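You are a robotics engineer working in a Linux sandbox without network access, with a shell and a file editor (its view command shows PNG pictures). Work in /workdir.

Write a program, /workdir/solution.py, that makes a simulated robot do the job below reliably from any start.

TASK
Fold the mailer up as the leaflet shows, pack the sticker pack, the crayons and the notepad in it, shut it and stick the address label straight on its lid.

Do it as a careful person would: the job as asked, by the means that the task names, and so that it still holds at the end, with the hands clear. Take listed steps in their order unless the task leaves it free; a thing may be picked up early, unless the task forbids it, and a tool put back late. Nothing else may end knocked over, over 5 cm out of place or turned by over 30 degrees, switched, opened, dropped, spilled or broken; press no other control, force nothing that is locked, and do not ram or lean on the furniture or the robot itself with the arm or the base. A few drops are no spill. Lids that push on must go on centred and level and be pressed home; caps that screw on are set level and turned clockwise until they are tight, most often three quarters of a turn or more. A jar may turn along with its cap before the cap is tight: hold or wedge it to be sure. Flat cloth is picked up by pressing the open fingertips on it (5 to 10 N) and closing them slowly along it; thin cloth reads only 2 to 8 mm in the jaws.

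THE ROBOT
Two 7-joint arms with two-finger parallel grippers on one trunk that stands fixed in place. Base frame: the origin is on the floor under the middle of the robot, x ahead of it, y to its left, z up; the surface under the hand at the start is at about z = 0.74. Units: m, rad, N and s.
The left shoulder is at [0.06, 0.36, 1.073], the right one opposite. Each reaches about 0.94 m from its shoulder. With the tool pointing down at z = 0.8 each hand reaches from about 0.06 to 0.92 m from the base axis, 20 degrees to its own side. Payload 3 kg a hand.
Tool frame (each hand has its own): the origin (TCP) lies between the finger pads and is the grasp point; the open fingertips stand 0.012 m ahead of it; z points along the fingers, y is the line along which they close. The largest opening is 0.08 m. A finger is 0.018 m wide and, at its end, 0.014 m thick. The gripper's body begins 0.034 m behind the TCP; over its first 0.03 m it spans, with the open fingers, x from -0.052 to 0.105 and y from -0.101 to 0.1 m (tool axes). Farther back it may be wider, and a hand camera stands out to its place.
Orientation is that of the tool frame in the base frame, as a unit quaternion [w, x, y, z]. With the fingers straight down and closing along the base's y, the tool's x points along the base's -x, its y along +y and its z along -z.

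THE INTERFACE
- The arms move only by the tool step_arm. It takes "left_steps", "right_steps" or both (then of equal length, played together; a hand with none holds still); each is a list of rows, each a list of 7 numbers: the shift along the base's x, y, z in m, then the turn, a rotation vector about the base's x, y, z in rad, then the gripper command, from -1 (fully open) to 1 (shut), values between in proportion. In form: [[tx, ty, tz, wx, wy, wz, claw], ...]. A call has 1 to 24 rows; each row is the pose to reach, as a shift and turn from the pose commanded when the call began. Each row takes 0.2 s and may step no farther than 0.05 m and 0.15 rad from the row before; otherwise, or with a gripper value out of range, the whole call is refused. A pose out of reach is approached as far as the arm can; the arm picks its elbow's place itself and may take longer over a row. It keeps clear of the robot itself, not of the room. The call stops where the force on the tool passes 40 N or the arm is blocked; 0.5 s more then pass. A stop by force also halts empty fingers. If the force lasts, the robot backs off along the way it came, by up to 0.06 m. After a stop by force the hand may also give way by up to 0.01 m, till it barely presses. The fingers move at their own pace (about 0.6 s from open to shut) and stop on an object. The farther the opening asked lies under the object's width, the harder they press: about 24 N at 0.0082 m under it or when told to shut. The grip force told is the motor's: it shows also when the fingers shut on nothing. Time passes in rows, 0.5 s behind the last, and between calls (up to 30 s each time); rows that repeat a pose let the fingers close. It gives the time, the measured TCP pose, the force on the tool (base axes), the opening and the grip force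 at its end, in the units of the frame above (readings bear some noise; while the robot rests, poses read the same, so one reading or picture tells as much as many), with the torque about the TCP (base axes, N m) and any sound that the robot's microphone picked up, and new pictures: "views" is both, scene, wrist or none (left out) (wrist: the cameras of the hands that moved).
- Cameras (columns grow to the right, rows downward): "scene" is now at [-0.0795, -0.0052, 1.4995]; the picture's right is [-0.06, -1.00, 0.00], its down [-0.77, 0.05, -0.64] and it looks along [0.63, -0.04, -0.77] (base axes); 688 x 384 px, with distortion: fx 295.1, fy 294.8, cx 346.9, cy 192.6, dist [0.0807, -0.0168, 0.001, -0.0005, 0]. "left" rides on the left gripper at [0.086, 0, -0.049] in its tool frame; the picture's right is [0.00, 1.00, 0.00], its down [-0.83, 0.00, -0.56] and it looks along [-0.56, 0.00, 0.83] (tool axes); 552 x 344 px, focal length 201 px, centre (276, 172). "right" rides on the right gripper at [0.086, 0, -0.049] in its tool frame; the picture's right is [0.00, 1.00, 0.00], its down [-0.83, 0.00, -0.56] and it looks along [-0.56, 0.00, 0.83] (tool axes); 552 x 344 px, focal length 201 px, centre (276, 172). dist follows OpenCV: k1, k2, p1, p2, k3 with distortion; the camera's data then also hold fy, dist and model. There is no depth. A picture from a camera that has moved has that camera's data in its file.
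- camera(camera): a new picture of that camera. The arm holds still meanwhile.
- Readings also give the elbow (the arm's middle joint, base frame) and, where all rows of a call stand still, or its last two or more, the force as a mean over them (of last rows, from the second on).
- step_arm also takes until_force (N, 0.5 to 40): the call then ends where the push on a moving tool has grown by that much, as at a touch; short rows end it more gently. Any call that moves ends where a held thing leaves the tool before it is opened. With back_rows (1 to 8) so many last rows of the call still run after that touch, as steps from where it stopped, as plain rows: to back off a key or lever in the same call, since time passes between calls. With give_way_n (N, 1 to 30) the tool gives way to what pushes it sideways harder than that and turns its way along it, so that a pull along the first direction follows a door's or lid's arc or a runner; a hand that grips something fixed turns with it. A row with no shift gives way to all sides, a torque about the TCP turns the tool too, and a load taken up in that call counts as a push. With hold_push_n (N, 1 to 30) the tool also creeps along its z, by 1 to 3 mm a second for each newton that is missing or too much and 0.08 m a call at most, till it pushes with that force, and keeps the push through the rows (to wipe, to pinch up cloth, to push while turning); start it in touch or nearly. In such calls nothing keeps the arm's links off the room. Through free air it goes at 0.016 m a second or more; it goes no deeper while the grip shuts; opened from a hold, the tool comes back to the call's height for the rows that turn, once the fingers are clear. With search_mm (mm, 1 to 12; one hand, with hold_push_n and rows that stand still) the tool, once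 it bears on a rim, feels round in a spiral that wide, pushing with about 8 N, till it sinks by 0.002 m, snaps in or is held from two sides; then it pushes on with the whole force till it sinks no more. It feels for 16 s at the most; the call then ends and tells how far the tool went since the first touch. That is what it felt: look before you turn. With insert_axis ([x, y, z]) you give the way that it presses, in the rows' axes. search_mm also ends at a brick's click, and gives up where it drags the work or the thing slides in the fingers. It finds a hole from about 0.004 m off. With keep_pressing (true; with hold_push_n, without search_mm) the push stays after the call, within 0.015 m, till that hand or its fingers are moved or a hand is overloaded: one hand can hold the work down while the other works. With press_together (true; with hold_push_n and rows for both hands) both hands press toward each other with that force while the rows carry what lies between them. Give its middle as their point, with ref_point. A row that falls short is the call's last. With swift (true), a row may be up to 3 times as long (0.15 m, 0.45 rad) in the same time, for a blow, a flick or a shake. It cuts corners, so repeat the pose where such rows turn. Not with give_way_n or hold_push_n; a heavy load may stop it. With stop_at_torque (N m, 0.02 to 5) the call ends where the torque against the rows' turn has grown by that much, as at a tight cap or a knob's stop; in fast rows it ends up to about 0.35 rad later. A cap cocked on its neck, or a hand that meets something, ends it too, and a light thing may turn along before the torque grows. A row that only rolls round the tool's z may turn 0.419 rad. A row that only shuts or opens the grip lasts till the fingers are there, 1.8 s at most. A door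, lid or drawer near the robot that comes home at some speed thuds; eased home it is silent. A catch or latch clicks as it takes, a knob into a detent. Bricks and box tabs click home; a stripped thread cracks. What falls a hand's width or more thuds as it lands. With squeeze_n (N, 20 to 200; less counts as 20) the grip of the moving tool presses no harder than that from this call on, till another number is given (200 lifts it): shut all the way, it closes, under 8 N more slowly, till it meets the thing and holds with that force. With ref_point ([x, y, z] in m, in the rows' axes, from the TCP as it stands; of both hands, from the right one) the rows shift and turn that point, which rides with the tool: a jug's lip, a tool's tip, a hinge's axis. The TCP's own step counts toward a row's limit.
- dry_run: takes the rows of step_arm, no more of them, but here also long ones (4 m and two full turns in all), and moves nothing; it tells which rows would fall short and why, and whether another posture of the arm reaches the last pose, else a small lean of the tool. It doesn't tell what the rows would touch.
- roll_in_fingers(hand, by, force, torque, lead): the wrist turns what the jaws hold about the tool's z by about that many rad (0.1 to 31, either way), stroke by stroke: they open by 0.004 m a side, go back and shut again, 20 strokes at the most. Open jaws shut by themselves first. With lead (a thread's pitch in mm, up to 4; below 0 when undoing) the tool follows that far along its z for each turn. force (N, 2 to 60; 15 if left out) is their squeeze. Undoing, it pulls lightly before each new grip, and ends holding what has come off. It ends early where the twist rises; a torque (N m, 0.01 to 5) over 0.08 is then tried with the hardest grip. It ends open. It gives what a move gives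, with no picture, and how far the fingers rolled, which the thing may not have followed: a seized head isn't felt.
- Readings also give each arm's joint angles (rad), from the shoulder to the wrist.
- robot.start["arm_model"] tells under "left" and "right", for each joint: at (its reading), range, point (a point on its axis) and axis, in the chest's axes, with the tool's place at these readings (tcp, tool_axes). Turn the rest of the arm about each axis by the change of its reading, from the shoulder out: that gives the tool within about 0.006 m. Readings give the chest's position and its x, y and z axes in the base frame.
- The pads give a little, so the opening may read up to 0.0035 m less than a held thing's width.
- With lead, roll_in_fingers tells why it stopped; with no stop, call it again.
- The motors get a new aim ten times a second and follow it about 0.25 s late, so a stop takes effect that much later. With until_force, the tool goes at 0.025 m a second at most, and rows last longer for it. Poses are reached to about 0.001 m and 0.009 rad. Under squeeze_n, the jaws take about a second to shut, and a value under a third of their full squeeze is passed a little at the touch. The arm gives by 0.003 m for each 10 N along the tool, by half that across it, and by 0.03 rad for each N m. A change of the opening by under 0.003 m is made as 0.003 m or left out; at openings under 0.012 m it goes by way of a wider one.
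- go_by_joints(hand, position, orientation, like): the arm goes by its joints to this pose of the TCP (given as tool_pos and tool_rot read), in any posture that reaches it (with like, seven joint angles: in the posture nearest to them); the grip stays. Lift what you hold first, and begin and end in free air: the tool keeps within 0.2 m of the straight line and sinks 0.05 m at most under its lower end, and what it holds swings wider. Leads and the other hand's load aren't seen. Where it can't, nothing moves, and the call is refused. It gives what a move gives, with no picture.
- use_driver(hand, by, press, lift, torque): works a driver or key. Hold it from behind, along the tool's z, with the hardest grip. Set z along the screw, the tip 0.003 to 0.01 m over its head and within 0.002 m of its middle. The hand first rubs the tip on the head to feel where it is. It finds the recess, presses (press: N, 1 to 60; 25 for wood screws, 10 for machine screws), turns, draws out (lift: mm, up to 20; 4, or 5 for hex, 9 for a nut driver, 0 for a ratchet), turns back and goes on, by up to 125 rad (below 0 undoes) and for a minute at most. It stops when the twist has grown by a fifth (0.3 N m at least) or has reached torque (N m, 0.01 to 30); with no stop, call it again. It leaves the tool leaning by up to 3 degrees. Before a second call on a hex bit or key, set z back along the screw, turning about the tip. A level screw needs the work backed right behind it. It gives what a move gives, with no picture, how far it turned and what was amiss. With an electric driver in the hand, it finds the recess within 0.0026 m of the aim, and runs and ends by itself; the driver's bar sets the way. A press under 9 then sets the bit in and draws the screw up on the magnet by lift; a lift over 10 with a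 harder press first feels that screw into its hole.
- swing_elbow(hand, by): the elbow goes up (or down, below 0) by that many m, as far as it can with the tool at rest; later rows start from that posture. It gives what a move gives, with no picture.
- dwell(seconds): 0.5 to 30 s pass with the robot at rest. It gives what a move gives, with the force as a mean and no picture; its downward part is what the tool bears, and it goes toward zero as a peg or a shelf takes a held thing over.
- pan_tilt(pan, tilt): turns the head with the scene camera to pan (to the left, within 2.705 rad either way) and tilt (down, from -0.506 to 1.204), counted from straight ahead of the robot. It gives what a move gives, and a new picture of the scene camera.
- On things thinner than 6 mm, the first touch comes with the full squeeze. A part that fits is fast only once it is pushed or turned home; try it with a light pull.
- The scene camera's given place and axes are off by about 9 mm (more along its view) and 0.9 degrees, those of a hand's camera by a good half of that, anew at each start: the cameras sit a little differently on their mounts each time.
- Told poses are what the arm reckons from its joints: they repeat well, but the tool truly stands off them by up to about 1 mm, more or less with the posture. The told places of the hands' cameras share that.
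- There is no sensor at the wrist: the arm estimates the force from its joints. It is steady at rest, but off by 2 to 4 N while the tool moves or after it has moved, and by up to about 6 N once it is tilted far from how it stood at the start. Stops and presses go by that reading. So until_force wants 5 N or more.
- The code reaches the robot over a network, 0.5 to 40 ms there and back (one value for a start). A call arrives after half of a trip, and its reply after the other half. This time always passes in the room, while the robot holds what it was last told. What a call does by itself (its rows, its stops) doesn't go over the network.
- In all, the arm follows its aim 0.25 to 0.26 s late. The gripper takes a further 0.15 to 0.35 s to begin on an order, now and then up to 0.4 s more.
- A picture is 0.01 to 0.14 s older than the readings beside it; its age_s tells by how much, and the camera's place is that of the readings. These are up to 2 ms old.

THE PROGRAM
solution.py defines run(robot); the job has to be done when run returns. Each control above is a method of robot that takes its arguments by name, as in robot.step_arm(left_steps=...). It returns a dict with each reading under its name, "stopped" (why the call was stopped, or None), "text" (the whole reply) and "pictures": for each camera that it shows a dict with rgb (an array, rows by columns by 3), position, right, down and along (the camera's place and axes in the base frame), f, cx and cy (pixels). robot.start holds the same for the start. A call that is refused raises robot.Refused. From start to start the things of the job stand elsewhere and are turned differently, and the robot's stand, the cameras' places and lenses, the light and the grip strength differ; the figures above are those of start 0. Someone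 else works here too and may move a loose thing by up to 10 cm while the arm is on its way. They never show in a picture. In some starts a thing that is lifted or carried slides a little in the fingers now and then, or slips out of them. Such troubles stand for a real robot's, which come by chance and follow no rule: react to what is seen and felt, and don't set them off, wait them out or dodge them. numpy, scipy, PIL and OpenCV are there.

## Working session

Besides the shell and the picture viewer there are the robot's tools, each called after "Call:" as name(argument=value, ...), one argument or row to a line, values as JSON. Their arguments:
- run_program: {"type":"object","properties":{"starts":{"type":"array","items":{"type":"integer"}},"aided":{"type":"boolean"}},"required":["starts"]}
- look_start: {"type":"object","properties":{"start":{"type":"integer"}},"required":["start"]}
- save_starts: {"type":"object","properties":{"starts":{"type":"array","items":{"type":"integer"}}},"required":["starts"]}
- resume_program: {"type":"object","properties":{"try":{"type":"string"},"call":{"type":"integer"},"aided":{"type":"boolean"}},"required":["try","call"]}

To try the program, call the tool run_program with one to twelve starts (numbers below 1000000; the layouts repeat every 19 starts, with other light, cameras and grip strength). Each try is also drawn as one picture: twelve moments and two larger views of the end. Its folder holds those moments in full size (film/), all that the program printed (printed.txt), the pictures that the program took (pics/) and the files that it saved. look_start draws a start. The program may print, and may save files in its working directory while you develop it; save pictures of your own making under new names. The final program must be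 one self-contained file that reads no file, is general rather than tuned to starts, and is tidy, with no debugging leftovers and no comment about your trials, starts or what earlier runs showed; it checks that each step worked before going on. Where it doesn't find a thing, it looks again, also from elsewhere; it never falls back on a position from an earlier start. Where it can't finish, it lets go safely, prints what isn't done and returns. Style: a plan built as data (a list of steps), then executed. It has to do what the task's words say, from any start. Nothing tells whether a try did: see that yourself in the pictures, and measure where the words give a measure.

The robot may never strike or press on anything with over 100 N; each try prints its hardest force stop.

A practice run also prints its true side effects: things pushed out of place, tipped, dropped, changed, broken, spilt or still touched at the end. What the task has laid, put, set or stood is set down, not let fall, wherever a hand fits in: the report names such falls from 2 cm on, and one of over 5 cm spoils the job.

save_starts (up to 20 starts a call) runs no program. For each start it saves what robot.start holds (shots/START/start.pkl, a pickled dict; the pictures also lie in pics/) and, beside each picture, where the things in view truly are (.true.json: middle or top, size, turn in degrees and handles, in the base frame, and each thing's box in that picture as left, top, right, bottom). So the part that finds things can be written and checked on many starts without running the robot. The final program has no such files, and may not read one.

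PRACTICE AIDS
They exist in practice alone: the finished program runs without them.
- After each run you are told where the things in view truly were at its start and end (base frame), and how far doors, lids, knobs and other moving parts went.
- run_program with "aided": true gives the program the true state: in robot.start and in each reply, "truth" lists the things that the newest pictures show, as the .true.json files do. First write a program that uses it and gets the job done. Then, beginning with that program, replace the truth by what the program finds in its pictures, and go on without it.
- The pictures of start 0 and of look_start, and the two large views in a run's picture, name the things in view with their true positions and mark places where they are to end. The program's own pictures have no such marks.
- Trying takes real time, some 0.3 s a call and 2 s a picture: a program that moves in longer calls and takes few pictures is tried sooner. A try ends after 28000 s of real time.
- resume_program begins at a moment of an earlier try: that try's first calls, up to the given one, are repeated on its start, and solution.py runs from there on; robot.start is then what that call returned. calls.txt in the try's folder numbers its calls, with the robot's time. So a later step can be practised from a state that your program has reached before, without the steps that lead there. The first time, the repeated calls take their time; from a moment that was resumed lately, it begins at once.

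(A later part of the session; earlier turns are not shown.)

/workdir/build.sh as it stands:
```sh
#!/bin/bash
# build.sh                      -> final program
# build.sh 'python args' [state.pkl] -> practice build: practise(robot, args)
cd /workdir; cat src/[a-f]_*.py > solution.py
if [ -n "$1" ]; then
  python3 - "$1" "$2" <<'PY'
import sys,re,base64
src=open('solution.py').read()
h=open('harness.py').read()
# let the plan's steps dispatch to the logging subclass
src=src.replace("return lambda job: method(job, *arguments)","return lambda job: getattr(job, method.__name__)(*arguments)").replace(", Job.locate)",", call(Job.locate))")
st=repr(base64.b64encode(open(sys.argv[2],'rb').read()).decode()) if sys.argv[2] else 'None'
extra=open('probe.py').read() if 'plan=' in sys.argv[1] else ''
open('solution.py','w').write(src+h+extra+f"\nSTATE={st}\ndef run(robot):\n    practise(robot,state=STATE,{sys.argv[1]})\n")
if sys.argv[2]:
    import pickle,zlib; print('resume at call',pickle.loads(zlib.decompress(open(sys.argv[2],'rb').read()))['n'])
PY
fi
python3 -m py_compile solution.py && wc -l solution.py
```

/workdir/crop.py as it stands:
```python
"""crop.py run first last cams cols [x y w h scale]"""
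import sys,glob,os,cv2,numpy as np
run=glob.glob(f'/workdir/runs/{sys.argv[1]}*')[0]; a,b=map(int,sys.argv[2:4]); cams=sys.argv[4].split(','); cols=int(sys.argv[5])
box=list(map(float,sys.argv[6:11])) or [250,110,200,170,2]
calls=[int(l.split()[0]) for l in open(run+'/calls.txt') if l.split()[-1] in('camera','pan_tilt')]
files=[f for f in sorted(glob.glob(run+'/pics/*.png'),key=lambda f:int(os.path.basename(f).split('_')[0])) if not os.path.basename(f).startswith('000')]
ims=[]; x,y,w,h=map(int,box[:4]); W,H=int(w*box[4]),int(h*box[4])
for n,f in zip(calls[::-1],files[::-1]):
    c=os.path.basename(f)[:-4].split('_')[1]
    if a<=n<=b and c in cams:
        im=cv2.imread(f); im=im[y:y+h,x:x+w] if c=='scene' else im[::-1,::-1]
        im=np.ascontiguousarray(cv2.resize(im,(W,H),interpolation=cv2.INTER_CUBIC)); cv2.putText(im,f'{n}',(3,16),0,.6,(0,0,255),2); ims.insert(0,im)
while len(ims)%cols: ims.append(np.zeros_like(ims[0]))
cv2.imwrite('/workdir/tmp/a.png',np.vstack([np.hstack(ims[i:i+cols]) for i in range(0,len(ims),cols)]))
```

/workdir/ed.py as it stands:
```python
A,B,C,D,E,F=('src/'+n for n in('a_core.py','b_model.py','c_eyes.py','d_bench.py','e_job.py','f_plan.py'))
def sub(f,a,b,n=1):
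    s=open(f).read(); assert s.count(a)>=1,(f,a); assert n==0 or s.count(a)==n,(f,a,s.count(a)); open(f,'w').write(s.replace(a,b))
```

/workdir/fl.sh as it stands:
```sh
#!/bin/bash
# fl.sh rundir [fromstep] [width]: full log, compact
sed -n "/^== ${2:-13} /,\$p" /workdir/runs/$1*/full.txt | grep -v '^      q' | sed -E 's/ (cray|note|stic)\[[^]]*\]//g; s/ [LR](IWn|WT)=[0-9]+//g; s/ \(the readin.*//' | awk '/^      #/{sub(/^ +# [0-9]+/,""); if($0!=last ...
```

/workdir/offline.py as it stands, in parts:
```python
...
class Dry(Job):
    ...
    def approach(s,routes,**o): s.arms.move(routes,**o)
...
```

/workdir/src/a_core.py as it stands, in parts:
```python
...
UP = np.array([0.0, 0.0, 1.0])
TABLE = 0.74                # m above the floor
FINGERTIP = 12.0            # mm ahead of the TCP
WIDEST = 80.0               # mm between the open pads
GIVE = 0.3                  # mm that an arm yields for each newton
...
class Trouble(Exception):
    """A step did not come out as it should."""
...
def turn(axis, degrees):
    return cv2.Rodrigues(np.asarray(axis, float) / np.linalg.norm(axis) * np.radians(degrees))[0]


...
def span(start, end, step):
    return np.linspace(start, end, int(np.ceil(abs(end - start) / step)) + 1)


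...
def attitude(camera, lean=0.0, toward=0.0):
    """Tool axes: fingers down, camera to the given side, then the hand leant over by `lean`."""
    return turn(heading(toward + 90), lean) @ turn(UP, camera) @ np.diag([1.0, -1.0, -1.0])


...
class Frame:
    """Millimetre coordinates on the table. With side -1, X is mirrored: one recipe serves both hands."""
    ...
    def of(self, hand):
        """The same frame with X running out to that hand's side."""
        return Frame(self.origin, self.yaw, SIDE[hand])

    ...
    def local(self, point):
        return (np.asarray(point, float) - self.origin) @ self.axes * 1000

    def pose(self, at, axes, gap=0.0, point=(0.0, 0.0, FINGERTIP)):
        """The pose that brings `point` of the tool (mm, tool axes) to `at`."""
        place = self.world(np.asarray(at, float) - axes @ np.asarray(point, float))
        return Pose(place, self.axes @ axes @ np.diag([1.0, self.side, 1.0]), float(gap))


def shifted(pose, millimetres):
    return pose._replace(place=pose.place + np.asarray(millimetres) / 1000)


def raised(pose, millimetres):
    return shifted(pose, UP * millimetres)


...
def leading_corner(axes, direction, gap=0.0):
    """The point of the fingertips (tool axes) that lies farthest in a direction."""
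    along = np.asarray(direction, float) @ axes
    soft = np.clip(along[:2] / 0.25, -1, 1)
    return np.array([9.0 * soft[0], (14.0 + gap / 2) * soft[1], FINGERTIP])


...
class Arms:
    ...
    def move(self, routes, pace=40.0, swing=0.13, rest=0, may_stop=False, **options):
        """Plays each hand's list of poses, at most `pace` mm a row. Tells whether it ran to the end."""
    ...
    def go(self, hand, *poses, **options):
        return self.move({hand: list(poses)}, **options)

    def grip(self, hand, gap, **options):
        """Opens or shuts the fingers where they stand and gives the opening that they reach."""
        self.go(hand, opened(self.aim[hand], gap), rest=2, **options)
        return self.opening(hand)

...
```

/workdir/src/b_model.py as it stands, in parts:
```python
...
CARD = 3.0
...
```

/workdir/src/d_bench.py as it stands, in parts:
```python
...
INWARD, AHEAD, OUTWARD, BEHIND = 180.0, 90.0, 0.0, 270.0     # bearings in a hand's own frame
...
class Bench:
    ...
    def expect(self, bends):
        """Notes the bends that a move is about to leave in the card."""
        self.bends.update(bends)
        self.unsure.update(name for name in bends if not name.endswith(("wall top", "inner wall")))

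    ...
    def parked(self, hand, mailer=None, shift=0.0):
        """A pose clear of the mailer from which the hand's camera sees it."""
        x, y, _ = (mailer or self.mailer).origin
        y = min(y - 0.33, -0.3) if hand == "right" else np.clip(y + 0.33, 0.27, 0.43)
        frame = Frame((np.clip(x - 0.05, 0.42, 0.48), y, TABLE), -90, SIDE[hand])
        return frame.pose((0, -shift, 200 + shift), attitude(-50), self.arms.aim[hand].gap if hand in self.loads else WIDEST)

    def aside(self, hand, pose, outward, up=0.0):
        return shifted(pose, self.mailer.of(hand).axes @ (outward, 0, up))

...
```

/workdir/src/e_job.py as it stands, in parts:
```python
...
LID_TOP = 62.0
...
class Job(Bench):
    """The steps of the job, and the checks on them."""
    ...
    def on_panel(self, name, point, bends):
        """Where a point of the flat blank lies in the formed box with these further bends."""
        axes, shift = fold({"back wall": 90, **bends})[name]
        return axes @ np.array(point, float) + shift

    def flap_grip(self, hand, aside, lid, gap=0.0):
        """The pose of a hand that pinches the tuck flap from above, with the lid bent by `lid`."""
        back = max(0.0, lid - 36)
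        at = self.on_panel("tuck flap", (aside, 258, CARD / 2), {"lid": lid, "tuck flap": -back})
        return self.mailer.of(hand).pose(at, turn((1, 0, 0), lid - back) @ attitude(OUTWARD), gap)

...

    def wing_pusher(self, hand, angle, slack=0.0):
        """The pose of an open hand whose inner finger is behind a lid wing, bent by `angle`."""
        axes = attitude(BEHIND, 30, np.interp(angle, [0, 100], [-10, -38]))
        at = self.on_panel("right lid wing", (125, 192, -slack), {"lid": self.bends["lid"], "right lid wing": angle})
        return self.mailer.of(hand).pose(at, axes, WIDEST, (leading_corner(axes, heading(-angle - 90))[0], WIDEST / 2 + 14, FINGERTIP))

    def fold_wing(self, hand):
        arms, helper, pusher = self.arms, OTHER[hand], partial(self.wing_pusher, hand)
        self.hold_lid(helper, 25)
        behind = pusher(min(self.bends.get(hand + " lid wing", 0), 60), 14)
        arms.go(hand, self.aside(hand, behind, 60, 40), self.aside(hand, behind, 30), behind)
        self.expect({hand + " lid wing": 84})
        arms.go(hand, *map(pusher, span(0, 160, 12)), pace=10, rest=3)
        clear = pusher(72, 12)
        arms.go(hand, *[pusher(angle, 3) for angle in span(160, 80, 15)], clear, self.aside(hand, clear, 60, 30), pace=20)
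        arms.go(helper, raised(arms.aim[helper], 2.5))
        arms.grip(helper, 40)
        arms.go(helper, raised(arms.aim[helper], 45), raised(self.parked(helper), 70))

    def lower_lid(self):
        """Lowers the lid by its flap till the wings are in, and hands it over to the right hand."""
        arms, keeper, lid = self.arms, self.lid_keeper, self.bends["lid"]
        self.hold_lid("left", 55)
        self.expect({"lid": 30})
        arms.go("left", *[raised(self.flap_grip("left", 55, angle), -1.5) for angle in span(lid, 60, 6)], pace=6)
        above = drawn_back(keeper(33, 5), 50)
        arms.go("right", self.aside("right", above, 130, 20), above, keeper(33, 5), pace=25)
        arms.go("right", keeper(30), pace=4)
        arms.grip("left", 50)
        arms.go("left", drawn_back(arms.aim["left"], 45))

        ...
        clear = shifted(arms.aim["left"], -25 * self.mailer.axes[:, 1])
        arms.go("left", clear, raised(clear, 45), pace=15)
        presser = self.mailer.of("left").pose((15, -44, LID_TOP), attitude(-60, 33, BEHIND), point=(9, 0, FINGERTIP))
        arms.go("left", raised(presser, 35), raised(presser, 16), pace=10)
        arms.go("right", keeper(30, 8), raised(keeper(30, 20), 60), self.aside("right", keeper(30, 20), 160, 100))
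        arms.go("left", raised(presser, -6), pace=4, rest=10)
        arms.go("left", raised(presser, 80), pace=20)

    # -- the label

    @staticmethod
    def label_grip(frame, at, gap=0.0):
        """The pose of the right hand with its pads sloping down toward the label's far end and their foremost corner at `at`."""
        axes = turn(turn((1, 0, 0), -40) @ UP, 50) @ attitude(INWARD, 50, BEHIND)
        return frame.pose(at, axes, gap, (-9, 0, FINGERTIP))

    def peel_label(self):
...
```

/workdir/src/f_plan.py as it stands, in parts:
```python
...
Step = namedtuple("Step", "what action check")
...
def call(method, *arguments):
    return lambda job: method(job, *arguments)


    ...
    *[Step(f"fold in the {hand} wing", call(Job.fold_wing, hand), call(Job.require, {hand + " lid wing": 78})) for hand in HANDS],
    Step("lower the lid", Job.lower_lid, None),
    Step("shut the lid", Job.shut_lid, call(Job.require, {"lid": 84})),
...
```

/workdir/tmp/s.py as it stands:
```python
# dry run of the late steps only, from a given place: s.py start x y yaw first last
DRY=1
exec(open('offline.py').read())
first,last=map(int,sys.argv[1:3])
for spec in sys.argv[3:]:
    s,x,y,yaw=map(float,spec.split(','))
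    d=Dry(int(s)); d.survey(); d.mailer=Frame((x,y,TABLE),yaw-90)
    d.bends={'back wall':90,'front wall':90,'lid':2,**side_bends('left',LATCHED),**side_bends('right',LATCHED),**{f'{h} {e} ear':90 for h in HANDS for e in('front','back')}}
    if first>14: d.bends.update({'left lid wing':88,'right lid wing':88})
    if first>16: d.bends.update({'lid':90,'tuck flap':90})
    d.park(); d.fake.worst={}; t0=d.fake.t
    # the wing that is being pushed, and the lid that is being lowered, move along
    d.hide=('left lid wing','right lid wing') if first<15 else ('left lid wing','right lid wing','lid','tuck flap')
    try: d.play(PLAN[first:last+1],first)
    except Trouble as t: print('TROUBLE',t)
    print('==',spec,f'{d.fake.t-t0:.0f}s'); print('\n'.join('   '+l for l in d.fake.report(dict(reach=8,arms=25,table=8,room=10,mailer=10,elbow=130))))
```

```bash
cd /workdir && python3 - <<'E'
exec(open('ed.py').read())
s=open(E).read()
a=s.index("    def flap_grip("); b=s.index("    def wing_pusher(")
s=s[:a]+'''    def flap_grip(self, hand, lid, flap=0.0, gap=0.0):
        """The pose of a hand that pinches the tuck flap from above, with the lid and the flap bent so far."""
        at = self.on_panel("tuck flap", (25, 258, CARD / 2), {"lid": lid, "tuck flap": flap})
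        return self.mailer.of(hand).pose(at, turn((1, 0, 0), lid + flap) @ attitude(OUTWARD), gap)

    def hold_lid(self, hand):
        """Pinches the tuck flap and leans on it: the box is too light to stay where it is by itself."""
        arms, astride = self.arms, self.flap_grip(hand, self.bends["lid"], gap=50)
        self.approach({hand: [raised(arms.aim[hand], 70), raised(astride, 50)]})
        arms.go(hand, astride, pace=20)
        if not 1.0 < arms.grip(hand, 0) < 8.0:
            raise Trouble("the tuck flap is not between the fingers")
        arms.go(hand, raised(arms.aim[hand], -2.5))

'''+s[b:]
a=s.index("    def lower_lid("); b=s.index("    # -- the label")
s=s[:a]+'''    def flap_cage(self, lid, flap):
        """The pose of the open left hand with the tuck flap's edge in the corner between its palm and its front finger."""
        at = self.on_panel("tuck flap", (-25, 283, CARD / 2), {"lid": lid, "tuck flap": flap})
        return self.mailer.pose(at, attitude(INWARD, lid + flap / 4 - 3, BEHIND), 66, (0, -33, PALM))

    def crease_flap(self):
        """Starts the tuck flap's bend in a pinch and then presses its edge toward the lid's hinge, so that the lid stays up."""
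        arms, lid = self.arms, self.bends["lid"]
        self.hold_lid("left")
        self.expect({"tuck flap": 58})
        arms.go("left", *[self.flap_grip("left", lid * (1 - share), 32 * share) for share in span(0, 1, 0.25)], pace=8)
        arms.grip("left", 66)
        arms.go("left", raised(self.flap_cage(2, 14), 6), pace=10)
        arms.go("left", *[self.flap_cage(2, angle) for angle in span(14, 112, 12)], pace=5, rest=2)
        arms.go("left", *[self.flap_cage(2, angle) for angle in span(112, 50, 15)], raised(self.flap_cage(2, 50), 65), pace=15)
        arms.go("left", raised(self.parked("left"), 70))

    def lid_keeper(self, slope, behind=0.0):
        """The pose of the right hand with one finger on the lid, which gapes by `slope`, and one behind the box."""
        reach = min(52.5, 104 * np.cos(np.radians(slope)))
        at = (0, 59 - reach + behind, LID_TOP + reach * np.tan(np.radians(slope)))
        return self.mailer.pose(at, attitude(OUTWARD, 38, AHEAD), 70, (0, 35, FINGERTIP))

    def flap_pusher(self, slope, angle, slack=0.0):
        """The pose of the left fingers on the tuck flap, bent by `angle`. They slide up it, which keeps the lid from sinking."""
        axes = attitude(-48, 36, BEHIND)
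        at = self.on_panel("tuck flap", (0, 231.7 + np.interp(angle, [55, 105], [44, 33]), -slack), {"lid": 90 - slope, "tuck flap": angle})
        return self.mailer.of("left").pose(at, axes, point=leading_corner(axes, -turn((1, 0, 0), 90 - slope + angle)[:, 1]))

    def shut_lid(self):
        """Lowers the lid, pushes the tuck flap in behind the front wall and presses the lid home."""
        arms, keeper, pusher, gape = self.arms, self.lid_keeper, self.flap_pusher, 90 - self.bends["lid"]
        self.approach({"right": [self.aside("right", keeper(gape, 30), 150, 20)]})
        self.expect({"lid": 88, "tuck flap": 90})
        arms.go("right", keeper(gape, 30))
        arms.go("right", *[keeper(slope, np.interp(slope, [34, 60], [0, 8])) for slope in span(gape, 34, 4)], pace=8)
        arms.go("left", pusher(34, 55, 60), pusher(34, 55, 12))
        arms.go("left", *[pusher(34, angle) for angle in span(55, 112, 10)], pace=5)
        descent = (30, 113), (26, 112), (22, 109), (19, 105)
        arms.move({"left": [pusher(*stage) for stage in descent], "right": [keeper(slope) for slope, _ in descent]}, pace=4)
        arms.go("right", keeper(11), pace=2)
        clear = shifted(arms.aim["left"], -25 * self.mailer.axes[:, 1])
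        arms.go("left", clear, raised(clear, 45), pace=15)
        presser = self.mailer.of("left").pose((15, -44, LID_TOP), attitude(-60, 33, BEHIND), point=(9, 0, FINGERTIP))
        arms.go("left", raised(presser, 35), raised(presser, 16), pace=10)
        arms.go("right", keeper(30, 8), raised(keeper(30, 20), 60), self.aside("right", keeper(30, 20), 160, 100))
        arms.go("left", raised(presser, -4), pace=4, rest=10)
        arms.go("left", raised(presser, 80), pace=20)

'''+s[b:]
s=s.replace("self.hold_lid(helper, 25)","self.hold_lid(helper)")
open(E,'w').write(s)
sub(A,'''WIDEST = 80.0 ''','''PALM = -34.0                # mm ahead of the TCP
WIDEST = 80.0 ''')
sub(F,'''Step("lower the lid", Job.lower_lid, None),''','''Step("crease the tuck flap", Job.crease_flap, call(Job.require, {"tuck flap": 45})),''')
E
cat > tmp/chk.py <<'E'
exec(open('offline.py').read())
d=Dry(0); d.mailer=Frame((.475,0,TABLE),-90)
for p in (d.flap_grip('left',2,32),d.flap_cage(2,14),d.flap_cage(2,112),d.lid_keeper(30)): print(np.round(d.mailer.local(p.place)),np.round(d.mailer.axes.T@p.axes,2).T.tolist())
E
python3 tmp/chk.py; python3 tmp/s.py 15 16 0,.475,0,0 0,.42,0.05,0 0,.5,-.06,0 0,.42,-.1,-15
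```

```text
[-25.  34. 206.] [[-1.0, 0.0, 0.0], [0.0, 0.83, 0.56], [0.0, 0.56, -0.83]]
[-25.  75. 191.] [[-1.0, 0.0, -0.0], [0.0, 1.0, 0.04], [0.0, 0.04, -1.0]]
[-25.  53. 138.] [[-1.0, 0.0, -0.0], [0.0, 0.89, 0.45], [0.0, 0.45, -0.89]]
[-0. 41. 80.] [[1.0, -0.0, -0.0], [0.0, -0.79, 0.62], [-0.0, -0.62, -0.79]]
== 0,.475,0,0 65s
   16: reach 7 (l j4), arms 13 (box/slab), room -30 (r l6/leaflet)
== 0,.42,0.05,0 66s
   16: reach 0 (l j4), arms 13 (box/slab)
== 0,.5,-.06,0 61s
   16: arms 13 (box/slab), room -44 (r j7/leaflet)
== 0,.42,-.1,-15 68s
   16: arms 13 (box/slab)
```

```bash
cd /workdir && ./build.sh "first=13,last=16,watch={'crease_flap':('scene','right'),16:('scene','left')},tries=1" runs/056_start0/state13.pkl
```

```text
resume at call 377
1584 solution.py
```

Call:
resume_program(
  try="runs/056_start0",
  call=377,
  aided=true,
)

```text
start 0: the program ran to its end; ended at 606 s after 95 calls; force stops 0; side effects: none; picture: runs/060_start0/film.png
truly, at the start (base frame, m): mailer middle [0.471, -0.109, 0.741], turned -103.0 degrees; sticker pack middle [0.639, 0.254, 0.752], turned -17.0 degrees; mailer inside top [0.475, -0.11, 0.743], turned -103.0 degrees; crayons middle [0.662, 0.329, 0.753], turned -15.0 degrees; notepad middle [0.616, 0.176, 0.752], turned -18.0 degrees; address label middle [0.531, -0.439, 0.815], turned -89.0 degrees; order tray middle [0.64, 0.255, 0.745], turned -17.0 degrees; mailer left inner wall middle [0.516, 0.078, 0.741], turned to 0.0 degrees (shut 90.0, open 0.0); mailer right wall top middle [0.434, -0.264, 0.741], turned to 0.0 degrees (shut 90.0, open 0.0); mailer right outer wall middle [0.441, -0.233, 0.741], turned to -0.0 degrees (shut 90.0, open 0.0); mailer right back ear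 middle [0.527, -0.247, 0.741], turned to 0.0 degrees (shut 90.0, open 0.0); mailer right inner wall middle [0.426, -0.295, 0.741], turned to 0.0 degrees (shut 90.0, open 0.0); mailer left wall top middle [0.508, 0.047, 0.741], turned to 0.0 degrees (shut 90.0, open 0.0); mailer right front ear middle [0.358, -0.206, 0.741], turned to -0.0 degrees (shut 90.0, open 0.0); mailer right lid wing middle [0.616, -0.255, 0.741], turned to 0.0 degrees (shut 90.0, open 0.0); label feeder middle [0.572, -0.438, 0.777], turned -89.0 degrees
truly, at the end (base frame, m): mailer middle [0.549, 0.004, 0.742], turned -91.0 degrees; sticker pack middle [0.555, -0.036, 0.751], turned -1.0 degrees; mailer inside top [0.553, 0.003, 0.743], turned -91.0 degrees; crayons middle [0.558, 0.042, 0.752], turned -1.0 degrees; notepad middle [0.568, -0.037, 0.768], turned -1.0 degrees; address label middle [0.531, -0.439, 0.815], turned -89.0 degrees; label feeder middle [0.572, -0.438, 0.777], turned -89.0 degrees; mailer left lid wing middle [0.564, 0.092, 0.84], turned to 84.0 degrees (shut 90.0, open 0.0); mailer right lid wing middle [0.56, -0.086, 0.84], turned to 83.0 degrees (shut 90.0, open 0.0); mailer left wall top middle [0.551, 0.099, 0.8], turned to 82.3 degrees (shut 90.0, open 0.0); mailer right wall top middle [0.547, -0.092, 0.799], turned to 95.0 degrees (shut 90.0, open 0.0); order tray middle [0.64, 0.255, 0.745], turned -17.0 degrees; mailer left outer wall middle [0.551, 0.102, 0.771], turned to 89.6 degrees (shut 90.0, open 0.0); mailer right outer wall middle [0.547, -0.095, 0.771], turned to 89.6 degrees (shut 90.0, open 0.0); mailer left inner wall middle [0.551, 0.095, 0.772], turned to 96.9 degrees (shut 90.0, open 0.0); mailer right inner wall middle [0.547, -0.088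, 0.77], turned to 85.4 degrees (shut 90.0, open 0.0)
truly, parts that move: mailer left inner wall turns from 90 (shut) to 0 (open) degrees: 0 at the start, 0 to 97 on the way, 96.9 at the end; mailer right wall top turns from 90 (shut) to 0 (open) degrees: 0 at the start, 0 to 95.2 on the way, 95 at the end; mailer right outer wall turns from 90 (shut) to 0 (open) degrees: -0 at the start, -0 to 89.6 on the way, 89.6 at the end; mailer right back ear turns from 90 (shut) to 0 (open) degrees: 0 at the start, 0 to 0 on the way, 0 at the end; mailer right inner wall turns from 90 (shut) to 0 (open) degrees: 0 at the start, 0 to 95.5 on the way, 85.4 at the end; mailer left wall top turns from 90 (shut) to 0 (open) degrees: 0 at the start, 0 to 82.3 on the way, 82.3 at the end; mailer right front ear turns from 90 (shut) to 0 (open) degrees: -0 at the start, -0 to -0 on the way, -0 at the end; mailer right lid wing turns from 90 (shut) to 0 (open) degrees: 0 at the start, -1.2 to 157.8 on the way, 83 at the end
crease the tuck flap: the tuck flap stands at only 35 degrees
```

```bash
cd /workdir; ./fl.sh 060 15 210
```

```text
== 15 crease the tuck flap (call 426, t=579)
427 t=581 approach:804 l -178,-9,259 F -1,-1,-1 o64.5 | r 329,-53,200 F 1,1,0 o79.7  
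428 t=582 approach:804 l -25,28,247 F -2,-0,-1 o49.6 | r 329,-53,200 F 2,1,1 o79.7  
432 t=584 hold_lid:1247 l -26,28,197 F -1,2,2 o49.6 | r 329,-53,200 F 3,1,0 o79.7    ## M[0,0,1 y0.3 t0] LLW=84 L=10 RLW=83
435 t=585 hold_lid:1248 l -26,28,197 F -1,1,2 o2.8 g24 | r 329,-53,200 F 3,1,1 o79.7    ## M[0,0,1 y0.3 t0] LLW=84 L=12 RLW=83
438 t=586 hold_lid:1250 l -26,28,197 F -2,1,6 o2.8 g24 | r 329,-53,200 F 3,1,1 o79.7  
441 t=588 crease_flap:1281 l -25,45,197 F 2,-0,-0 o2.8 g24 | r 329,-53,200 F 3,1,1 o79.7    ## M[1,43,5 y0.3 t3] LLW=84 L=16 RLW=83 TF=10
444 t=590 crease_flap:1282 l -26,45,196 F -0,-1,-0 o66.3 | r 329,-53,200 F 3,1,1 o79.7    ## M[-2,38,1 y2.3 t0] LLW=84 L=10 RLW=83
447 t=591 crease_flap:1283 l -25,68,188 F -2,-1,1 o66.3 | r 329,-53,200 F 3,1,0 o79.7  
450 t=592 crease_flap:1283 l -26,77,185 F -1,-2,0 o66.3 | r 329,-53,200 F 2,1,0 o79.7  
453 t=596 crease_flap:1284 l -23,60,144 F -5,-4,35 o70.1 g11 | r 329,-54,200 F 2,1,0 o79.7    ## M[-2,42,20 y2.3 t19] LLW=86 L=36 RLW=84 TF=55
456 t=599 crease_flap:1285 l -26,56,233 F 1,-1,0 o66.3 | r 329,-53,200 F 2,2,1 o79.7    ## M[-3,75,2 y-1.7 t0] LLW=84 L=30 RLW=83 TF=26
459 t=601 crease_flap:1286 l -161,11,249 F -1,-2,-0 o73.5 | r 329,-53,200 F 1,1,0 o79.7  
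462 t=602 crease_flap:1286 l -297,-35,266 F -1,-0,-1 o76.3 | r 329,-53,200 F 1,1,-0 o79.7    ## M[-3,75,2 y-1.7 t0] LLW=84 RLW=83 TF=26
465 t=604 crease_flap:1286 l -331,-46,270 F -1,-1,1 o80.0 | r 329,-53,200 F 1,1,-1 o79.7  
468 t=605 retire:723 l -331,-46,201 F -2,-1,-1 o80.0 | r 329,-53,200 F 1,0,0 o79.7  
469 t=606 go_by_joints retire:725 l -331,-46,201 F -2,-1,1 o80.0 | r 330,-53,200 F 2,0,0 o79.7  
  #472 t=606 at 0.550,0.003,-2 [0.24, 0.93] TF:35 BW:90 L:28 || M[-1,-1,2 y0.5 t0] LLW=84 RLW=83
  TROUBLE the tuck flap stands at only 35 degrees
END call 472 t=606 ['crease the tuck flap']
```

```bash
cd /workdir && python3 - <<'E'
exec(open('ed.py').read())
sub(E,'''"""The pose of a hand that pinches the tuck flap from above, with the lid and the flap bent so far."""
        at = self.on_panel("tuck flap", (25, 258, CARD / 2), {"lid": lid, "tuck flap": flap})''','''"""The pose of a hand that pinches the tuck flap from above and leans on it, with the lid and the flap bent so far."""
        at = self.on_panel("tuck flap", (25, 258, CARD / 2), {"lid": lid, "tuck flap": flap}) - 2.5 * UP''')
sub(E,'''self.flap_grip(hand, self.bends["lid"], gap=50)''','''raised(self.flap_grip(hand, self.bends["lid"], gap=50), 2.5)''')
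E
./build.sh "first=13,last=16,watch={'crease_flap':('scene',),16:('scene',)},tries=1" runs/056_start0/state13.pkl
```

```text
resume at call 377
1584 solution.py
```

Call:
resume_program(
  try="runs/056_start0",
  call=377,
  aided=true,
)

```text
start 0: the program ran to its end; ended at 615 s after 97 calls; force stops 1, the hardest at 44 N; side effects: mailer lid is still touched; picture: runs/061_start0/film.png
truly, at the start (base frame, m): mailer middle [0.471, -0.109, 0.741], turned -103.0 degrees; sticker pack middle [0.639, 0.254, 0.752], turned -17.0 degrees; mailer inside top [0.475, -0.11, 0.743], turned -103.0 degrees; crayons middle [0.662, 0.329, 0.753], turned -15.0 degrees; notepad middle [0.616, 0.176, 0.752], turned -18.0 degrees; address label middle [0.531, -0.439, 0.815], turned -89.0 degrees; order tray middle [0.64, 0.255, 0.745], turned -17.0 degrees; mailer left inner wall middle [0.516, 0.078, 0.741], turned to 0.0 degrees (shut 90.0, open 0.0); mailer right wall top middle [0.434, -0.264, 0.741], turned to 0.0 degrees (shut 90.0, open 0.0); mailer right outer wall middle [0.441, -0.233, 0.741], turned to -0.0 degrees (shut 90.0, open 0.0); mailer right back ear middle [0.527, -0.247, 0.741], turned to 0.0 degrees (shut 90.0, open 0.0); mailer right inner wall middle [0.426, -0.295, 0.741], turned to 0.0 degrees (shut 90.0, open 0.0); mailer left wall top middle [0.508, 0.047, 0.741], turned to 0.0 degrees (shut 90.0, open 0.0); mailer right front ear middle [0.358, -0.206, 0.741], turned to -0.0 degrees (shut 90.0, open 0.0); mailer right lid wing middle [0.616, -0.255, 0.741], turned to 0.0 degrees (shut 90.0, open 0.0); label feeder middle [0.572, -0.438, 0.777], turned -89.0 degrees
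truly, at the end (base frame, m): mailer middle [0.508, 0.003, 0.742], turned -88.0 degrees; sticker pack middle [0.516, -0.036, 0.751], turned 2.0 degrees; mailer inside top [0.512, 0.003, 0.743], turned -88.0 degrees; crayons middle [0.515, 0.043, 0.752], turned 2.0 degrees; notepad middle [0.528, -0.037, 0.768], turned 2.0 degrees; address label middle [0.531, -0.439, 0.815], turned -89.0 degrees; mailer lid middle [0.534, 0.004, 0.847], turned to 33.6 degrees (shut 90.0, open 0.0); mailer back wall middle [0.566, 0.005, 0.771], turned to 90.3 degrees (shut 90.0, open 0.0); mailer tuck flap middle [0.481, 0.002, 0.909], turned to 21.7 degrees (shut 90.0, open 0.0); mailer right lid wing middle [0.519, -0.086, 0.836], turned to 83.3 degrees (shut 90.0, open 0.0); mailer left lid wing middle [0.513, 0.092, 0.836], turned to 85.3 degrees (shut 90.0, open 0.0); mailer right wall top middle [0.511, -0.092, 0.799], turned to 95.0 degrees (shut 90.0, open 0.0); mailer left wall top middle [0.504, 0.098, 0.8], turned to 86.2 degrees (shut 90.0, open 0.0); mailer right back ear middle [0.543, -0.091, 0.769], turned to 89.5 degrees (shut 90.0, open 0.0); mailer right inner wall middle [0.511, -0.089, 0.77], turned to 85.4 degrees (shut 90.0, open 0.0); mailer left inner wall middle [0.505, 0.095, 0.771], turned to 93.1 degrees (shut 90.0, open 0.0)
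truly, parts that move: mailer left inner wall turns from 90 (shut) to 0 (open) degrees: 0 at the start, 0 to 97 on the way, 93.1 at the end; mailer right wall top turns from 90 (shut) to 0 (open) degrees: 0 at the start, 0 to 95 on the way, 95 at the end; mailer right outer wall turns from 90 (shut) to 0 (open) degrees: -0 at the start, -0 to 89.6 on the way, 89.6 at the end; mailer right back ear turns from 90 (shut) to 0 (open) degrees: 0 at the start, 0 to 89.5 on the way, 89.5 at the end; mailer right inner wall turns from 90 (shut) to 0 (open) degrees: 0 at the start, 0 to 95.5 on the way, 85.4 at the end; mailer left wall top turns from 90 (shut) to 0 (open) degrees: 0 at the start, 0 to 86.2 on the way, 86.2 at the end; mailer right front ear turns from 90 (shut) to 0 (open) degrees: -0 at the start, -0 to -0 on the way, -0 at the end; mailer right lid wing turns from 90 (shut) to 0 (open) degrees: 0 at the start, -1.2 to 157.5 on the way, 83.3 at the end
shut the lid: a move was stopped: stopped in row 15 (right hand): the force on the tool passed its limit at 44 N (the readings are from after the stop); the commanded pose is now the measured one
```

```bash
cd /workdir; ./fl.sh 061 15 210
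```

```text
== 15 crease the tuck flap (call 426, t=578)
427 t=580 approach:804 l -178,-9,258 F 0,1,-2 o64.8 | r 328,-54,200 F 0,1,0 o79.7  
428 t=582 approach:804 l -25,28,247 F -1,0,1 o49.6 | r 328,-54,200 F 1,1,0 o79.7  
432 t=583 hold_lid:1247 l -26,28,197 F 1,-0,2 o49.6 | r 328,-54,200 F 0,1,0 o79.7    ## M[-0,1,1 y0.3 t0] LLW=84 L=10 RLW=83
434 t=584 hold_lid:1248 l -26,28,197 F 1,-0,2 o2.8 g24 | r 328,-54,200 F 1,1,1 o79.7    ## M[-0,-0,1 y0.3 t0] LLW=84 L=12 RLW=83
436 t=585 hold_lid:1250 l -26,29,197 F -1,-1,7 o2.8 g24 | r 328,-54,200 F 1,1,0 o79.7  
438 t=587 crease_flap:1281 l -25,44,194 F 1,0,1 o2.8 g24 | r 328,-54,200 F 1,1,0 o79.7    ## M[0,40,3 y0.3 t2] LLW=84 L=17 RLW=83 TF=12
440 t=588 crease_flap:1282 l -26,45,194 F -0,1,0 o66.3 | r 328,-54,200 F 1,1,0 o79.7    ## M[-2,39,1 y1.3 t0] LLW=84 L=10 RLW=83
442 t=590 crease_flap:1283 l -26,68,187 F -0,-1,0 o66.3 | r 329,-54,200 F 1,1,1 o79.7  
444 t=590 crease_flap:1283 l -25,76,185 F 0,-0,-1 o66.3 | r 328,-54,200 F 2,1,0 o79.7  
446 t=595 crease_flap:1284 l -23,59,144 F -6,-3,33 o70.4 g11 | r 329,-54,201 F 2,1,0 o79.7    ## M[-1,43,20 y1.3 t19] LLW=86 L=36 RLW=84 TF=54
448 t=598 crease_flap:1285 l -25,56,232 F 0,0,-0 o66.3 | r 329,-54,200 F 1,2,-0 o79.7    ## M[-2,40,1 y1.3 t0] LLW=84 L=22 RLW=83 TF=22
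450 t=600 crease_flap:1286 l -161,11,249 F -2,0,-0 o73.5 | r 329,-54,200 F 1,1,-0 o79.7  
452 t=601 crease_flap:1286 l -297,-35,266 F 0,1,-1 o76.3 | r 329,-54,200 F 2,2,-0 o79.7    ## M[-2,40,1 y1.3 t0] LLW=84 RLW=83 TF=22
454 t=603 crease_flap:1286 l -331,-47,270 F 0,-1,-0 o80.0 | r 329,-54,200 F 1,1,-1 o79.7  
456 t=604 retire:723 l -330,-46,201 F 0,0,0 o80.0 | r 330,-54,200 F 1,1,-2 o79.7  
457 t=605 go_by_joints retire:725 l -331,-46,201 F -0,1,0 o80.0 | r 330,-54,200 F 0,1,-2 o79.7  
  #460 t=605 at 0.515,0.001,1 [0.96] TF:64 BW:89 L:22 || M[-1,-1,1 y0.6 t0] LLW=84 RLW=83
== 16 shut the lid (call 460, t=605)
461 t=607 approach:804 l -330,-82,201 F -0,-0,1 o80.0 | r 269,-39,185 F 2,-1,0 o76.6    ## M[-1,-1,1 y0.6 t0] bw~89 LLW=84 L=22 RLW=83 TF=22
463 t=608 approach:804 l -330,-82,201 F -0,1,0 o80.0 | r 210,19,171 F -0,-1,-0 o73.8    ## M[-1,-1,1 y0.6 t0] LLW=84 L=22 RLW=83 TF=22
465 t=610 approach:804 l -331,-82,201 F -1,0,0 o80.0 | r 150,78,157 F 1,-1,-2 o70.7  
467 t=610 swing_elbow approach:804 l -331,-82,201 F -1,-1,-0 o80.0 | r 150,78,158 F 1,-1,-1 o70.7  
471 t=612 shut_lid:1305 l -330,-82,201 F 0,-1,-0 o80.0 | r -0,78,137 F 1,-0,-2 o70.7  
473 t=615 shut_lid:1306 l -331,-82,200 F -0,-1,-1 o80.0 | r -1,41,105 F 2,-1,-2 o80.0 stopped in row 15 (right hand): the force on the tool passed its limit at 44 N  ## M[-2,-7,1 y0.6 t0] LLW=85 L=34 RLW=83 TF=
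  TROUBLE a move was stopped: stopped in row 15 (right hand): the force on the tool passed its limit at 44 N
END call 474 t=615 ['shut the lid']
```

```bash
cd /workdir && python3 crop.py 061 436 480 scene 4 270 60 170 170 2.3; tail -5 runs/061_start0/full.txt | cut -c1-400
```

```text
473 t=615 shut_lid:1306 l -331,-82,200 F -0,-1,-1 o80.0 | r -1,41,105 F 2,-1,-2 o80.0 stopped in row 15 (right hand): the force on the tool passed its limit at 44 N (the readin 
      q [ 0.5 -0.4 -0.5  2.8 -0.3  0.7 -0.4] [ 0.6  0.9 -0.1  1.2  0.4  1.7 -1.2]
      # 474 M[-2,-7,1 y0.6 t0] cray[-40,8,12 y-90 t0] LLW=85 L=34 RIWn=85 RLW=83 RWT=95 TF=22 note[41,19,28 y-90 t0] stic[39,7,11 y-90 t0]
  TROUBLE a move was stopped: stopped in row 15 (right hand): the force on the tool passed its limit at 44 N (the readings are from after the stop); the commanded pose is now the measured one
END call 474 t=615 ['shut the lid']
```

View /workdir/tmp/a.png

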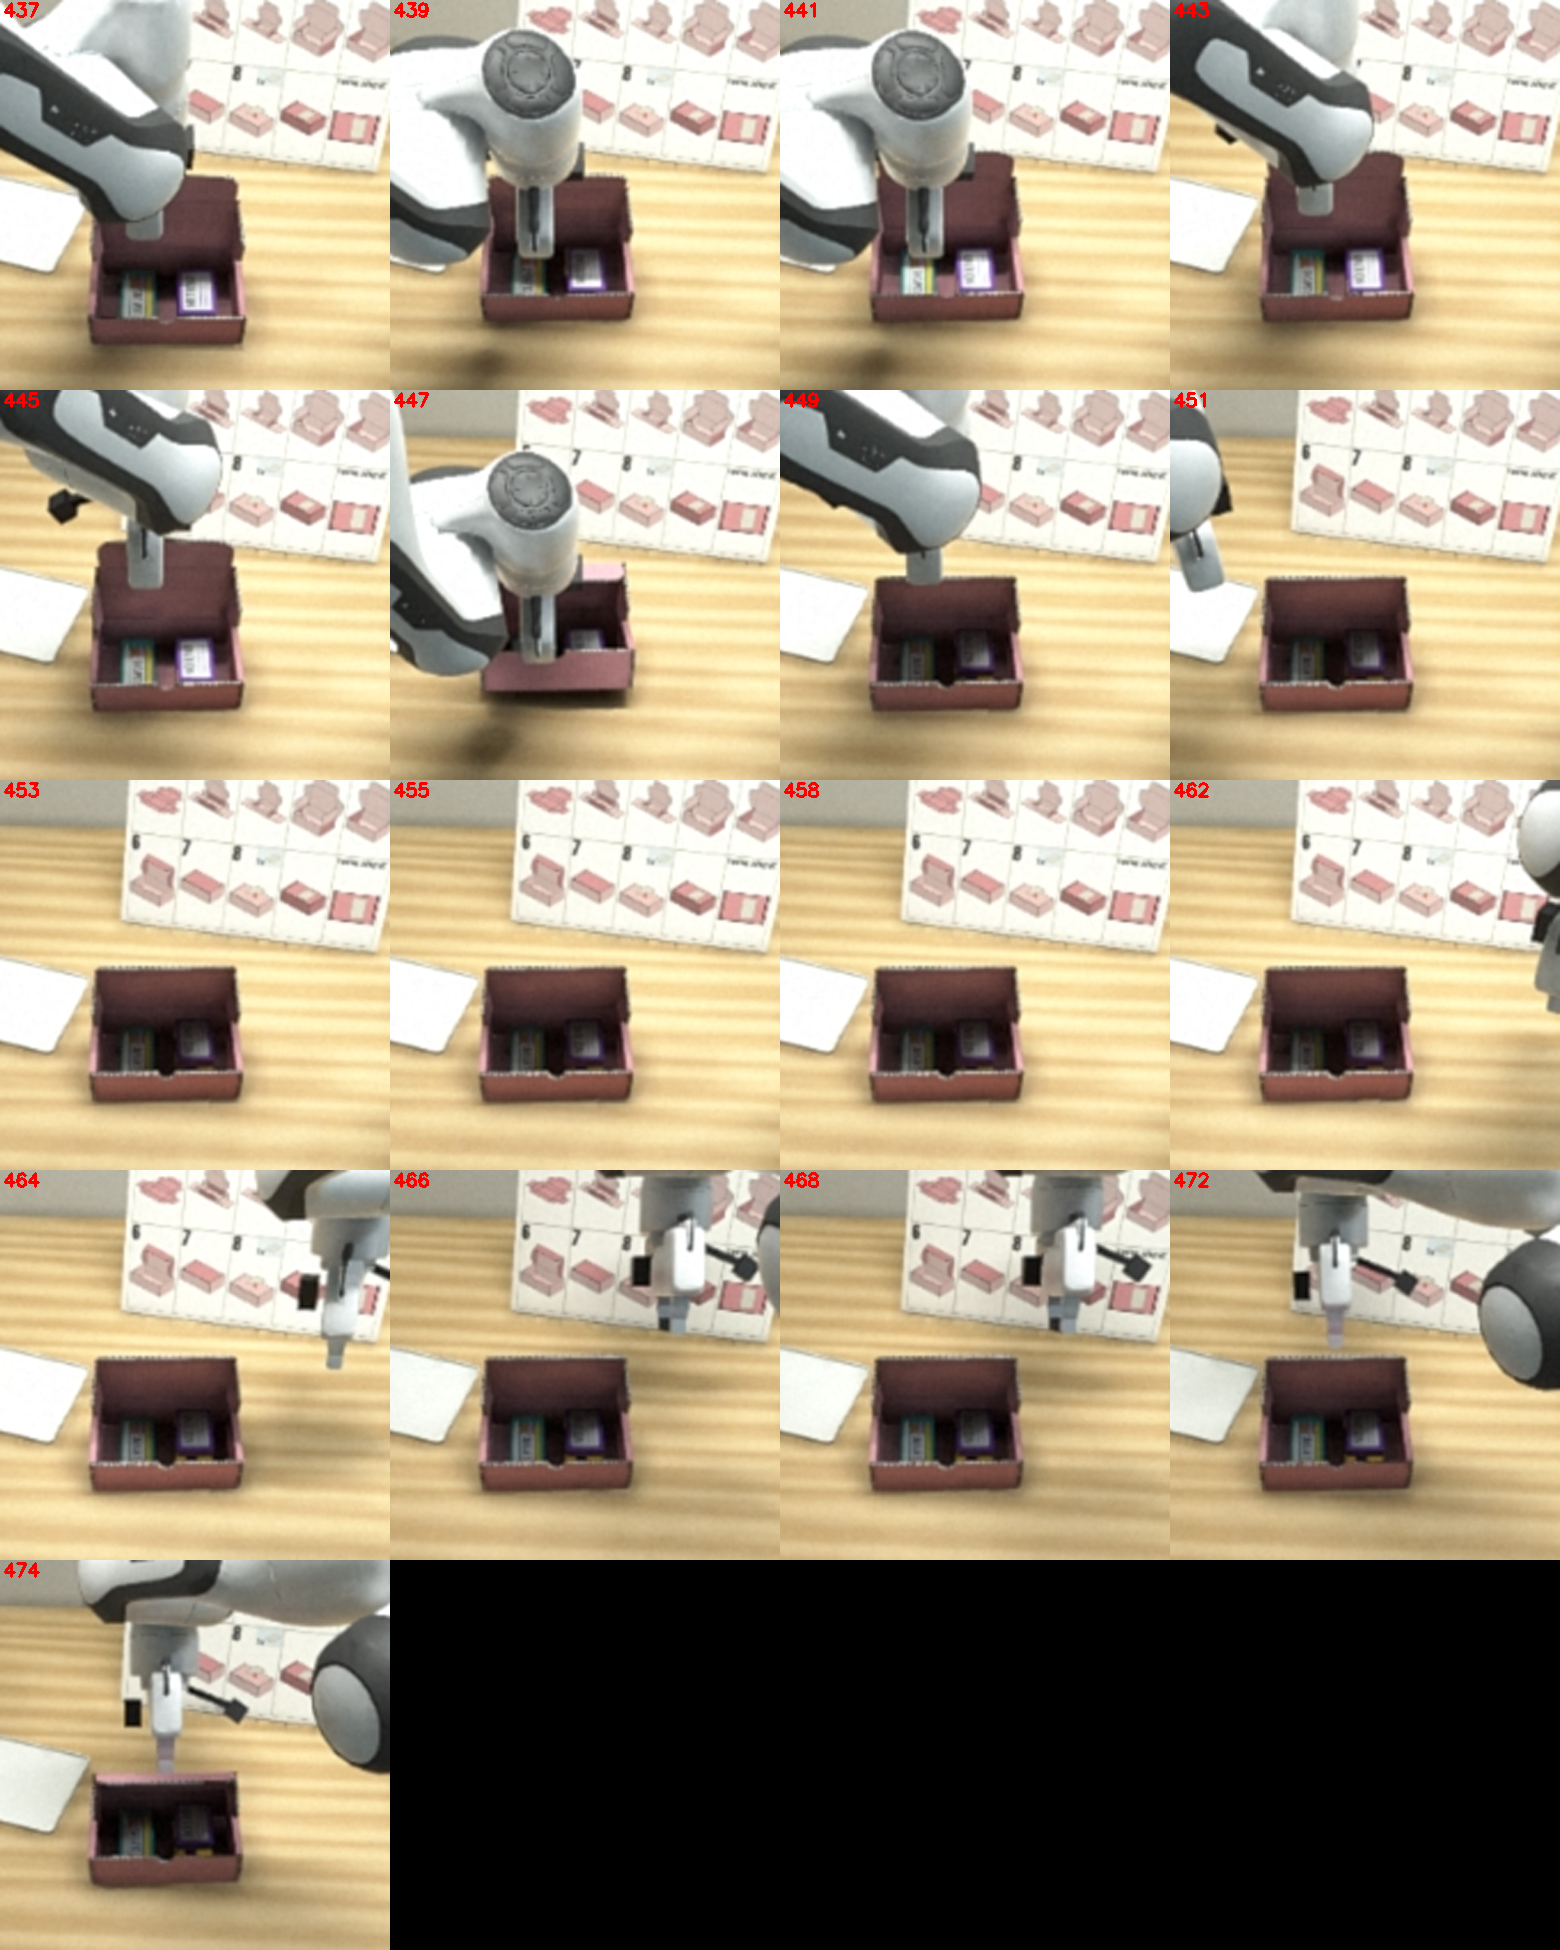

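View /workdir/runs/061_start0/film.png

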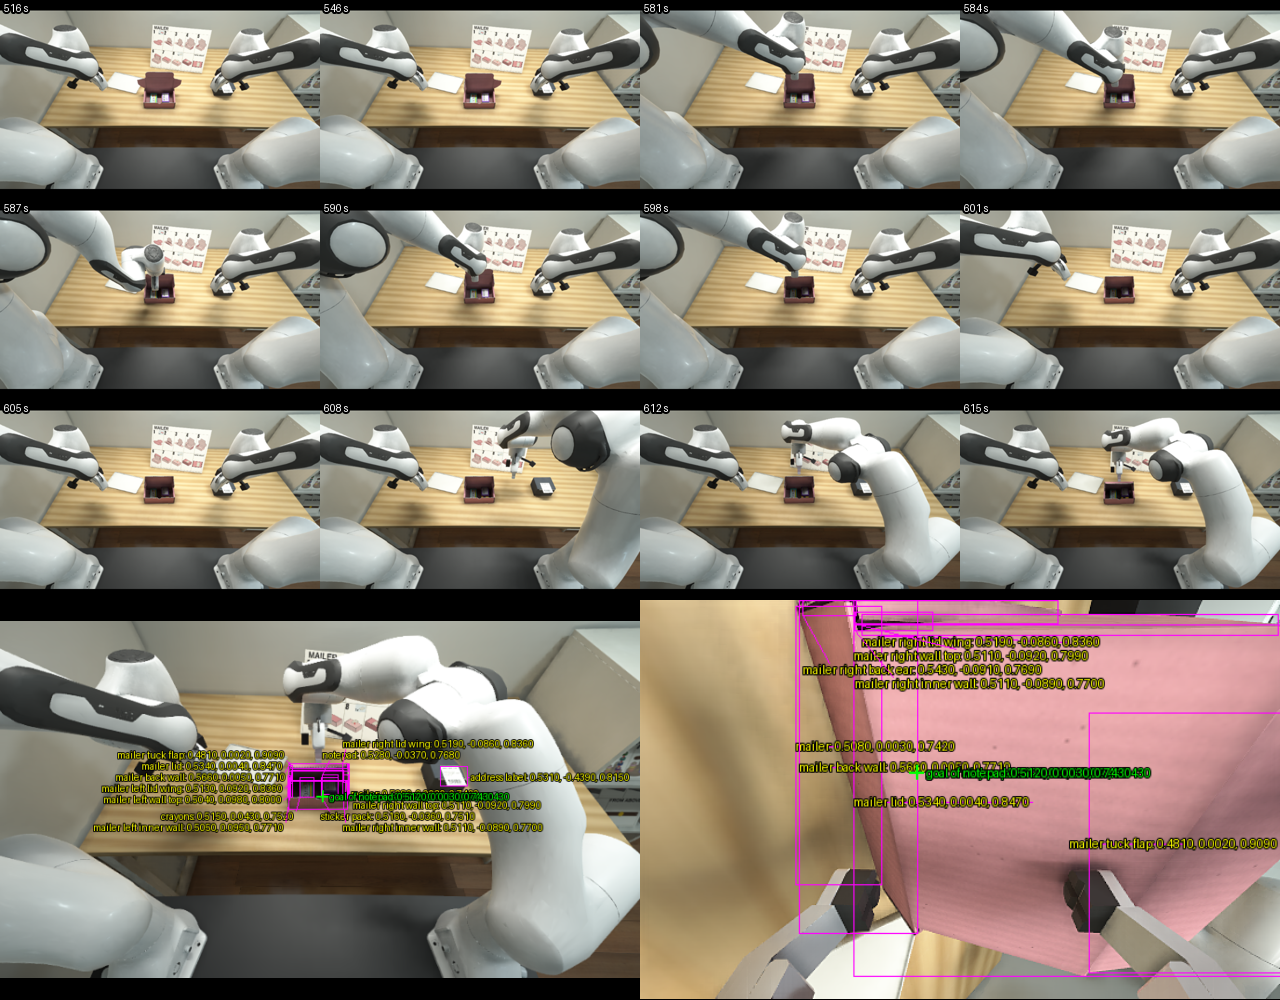

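```bash
cd /workdir && cat > tmp/clamp.py <<'E'
exec(open('offline.py').read())
d=Dry(0); G=64
for lid,flap,along,up in [(56,58,51.3,9),(56,70,51.3,9),(56,85,51.3,8),(56,100,51.3,6),(57,113,48,0),(61,113,42,0),(65,112,37,0),(69,109,32,0),(72,105,27,0)]:
    b={'lid':lid,'tuck flap':flap}; front=d.on_panel('tuck flap',(0,231.7+along,0),b); hinge=d.on_panel('lid',(0,117.1,0),b); run=turn((1,0,0),lid)[:,2]
    o=front-hinge; r=o@run-np.sqrt(G*G+up*up-(o@o-(o@run)**2)); c=hinge+r*run-front
    lean=np.degrees(np.arctan2(c[2],c[1])+np.arctan2(up,G)); y=turn((1,0,0),lean)[:,1]; q=hinge+r*run
    print(lid,flap,f'r {r:.1f} lean {lean:.1f}','front tip',np.round((q-G*y)[1:]),'outer corner',np.round((q-(G+14)*y)[1:]),'flap tip',np.round(d.on_panel('tuck flap',(0,283,0),b)[1:]))
E
python3 tmp/clamp.py
```

```text
56 58 r 95.9 lean 17.2 front tip [-81.  96.] outer corner [-94.  91.] flap tip [-83. 104.]
56 70 r 91.6 lean 23.6 front tip [-75.  86.] outer corner [-88.  81.] flap tip [-78.  95.]
56 85 r 83.1 lean 27.6 front tip [-66.  78.] outer corner [-78.  71.] flap tip [-69.  85.]
56 100 r 69.8 lean 25.8 front tip [-56.  72.] outer corner [-68.  66.] flap tip [-58.  77.]
57 113 r 53.0 lean 13.3 front tip [-47.  75.] outer corner [-61.  72.] flap tip [-47.  72.]
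61 113 r 50.2 lean 10.5 front tip [-47.  74.] outer corner [-61.  71.] flap tip [-48.  64.]
65 112 r 49.5 lean 9.6 front tip [-48.  71.] outer corner [-62.  69.] flap tip [-49.  57.]
69 109 r 50.3 lean 9.3 front tip [-51.  69.] outer corner [-64.  66.] flap tip [-51.  49.]
72 105 r 51.5 lean 7.9 front tip [-53.  68.] outer corner [-67.  66.] flap tip [-54.  44.]
```

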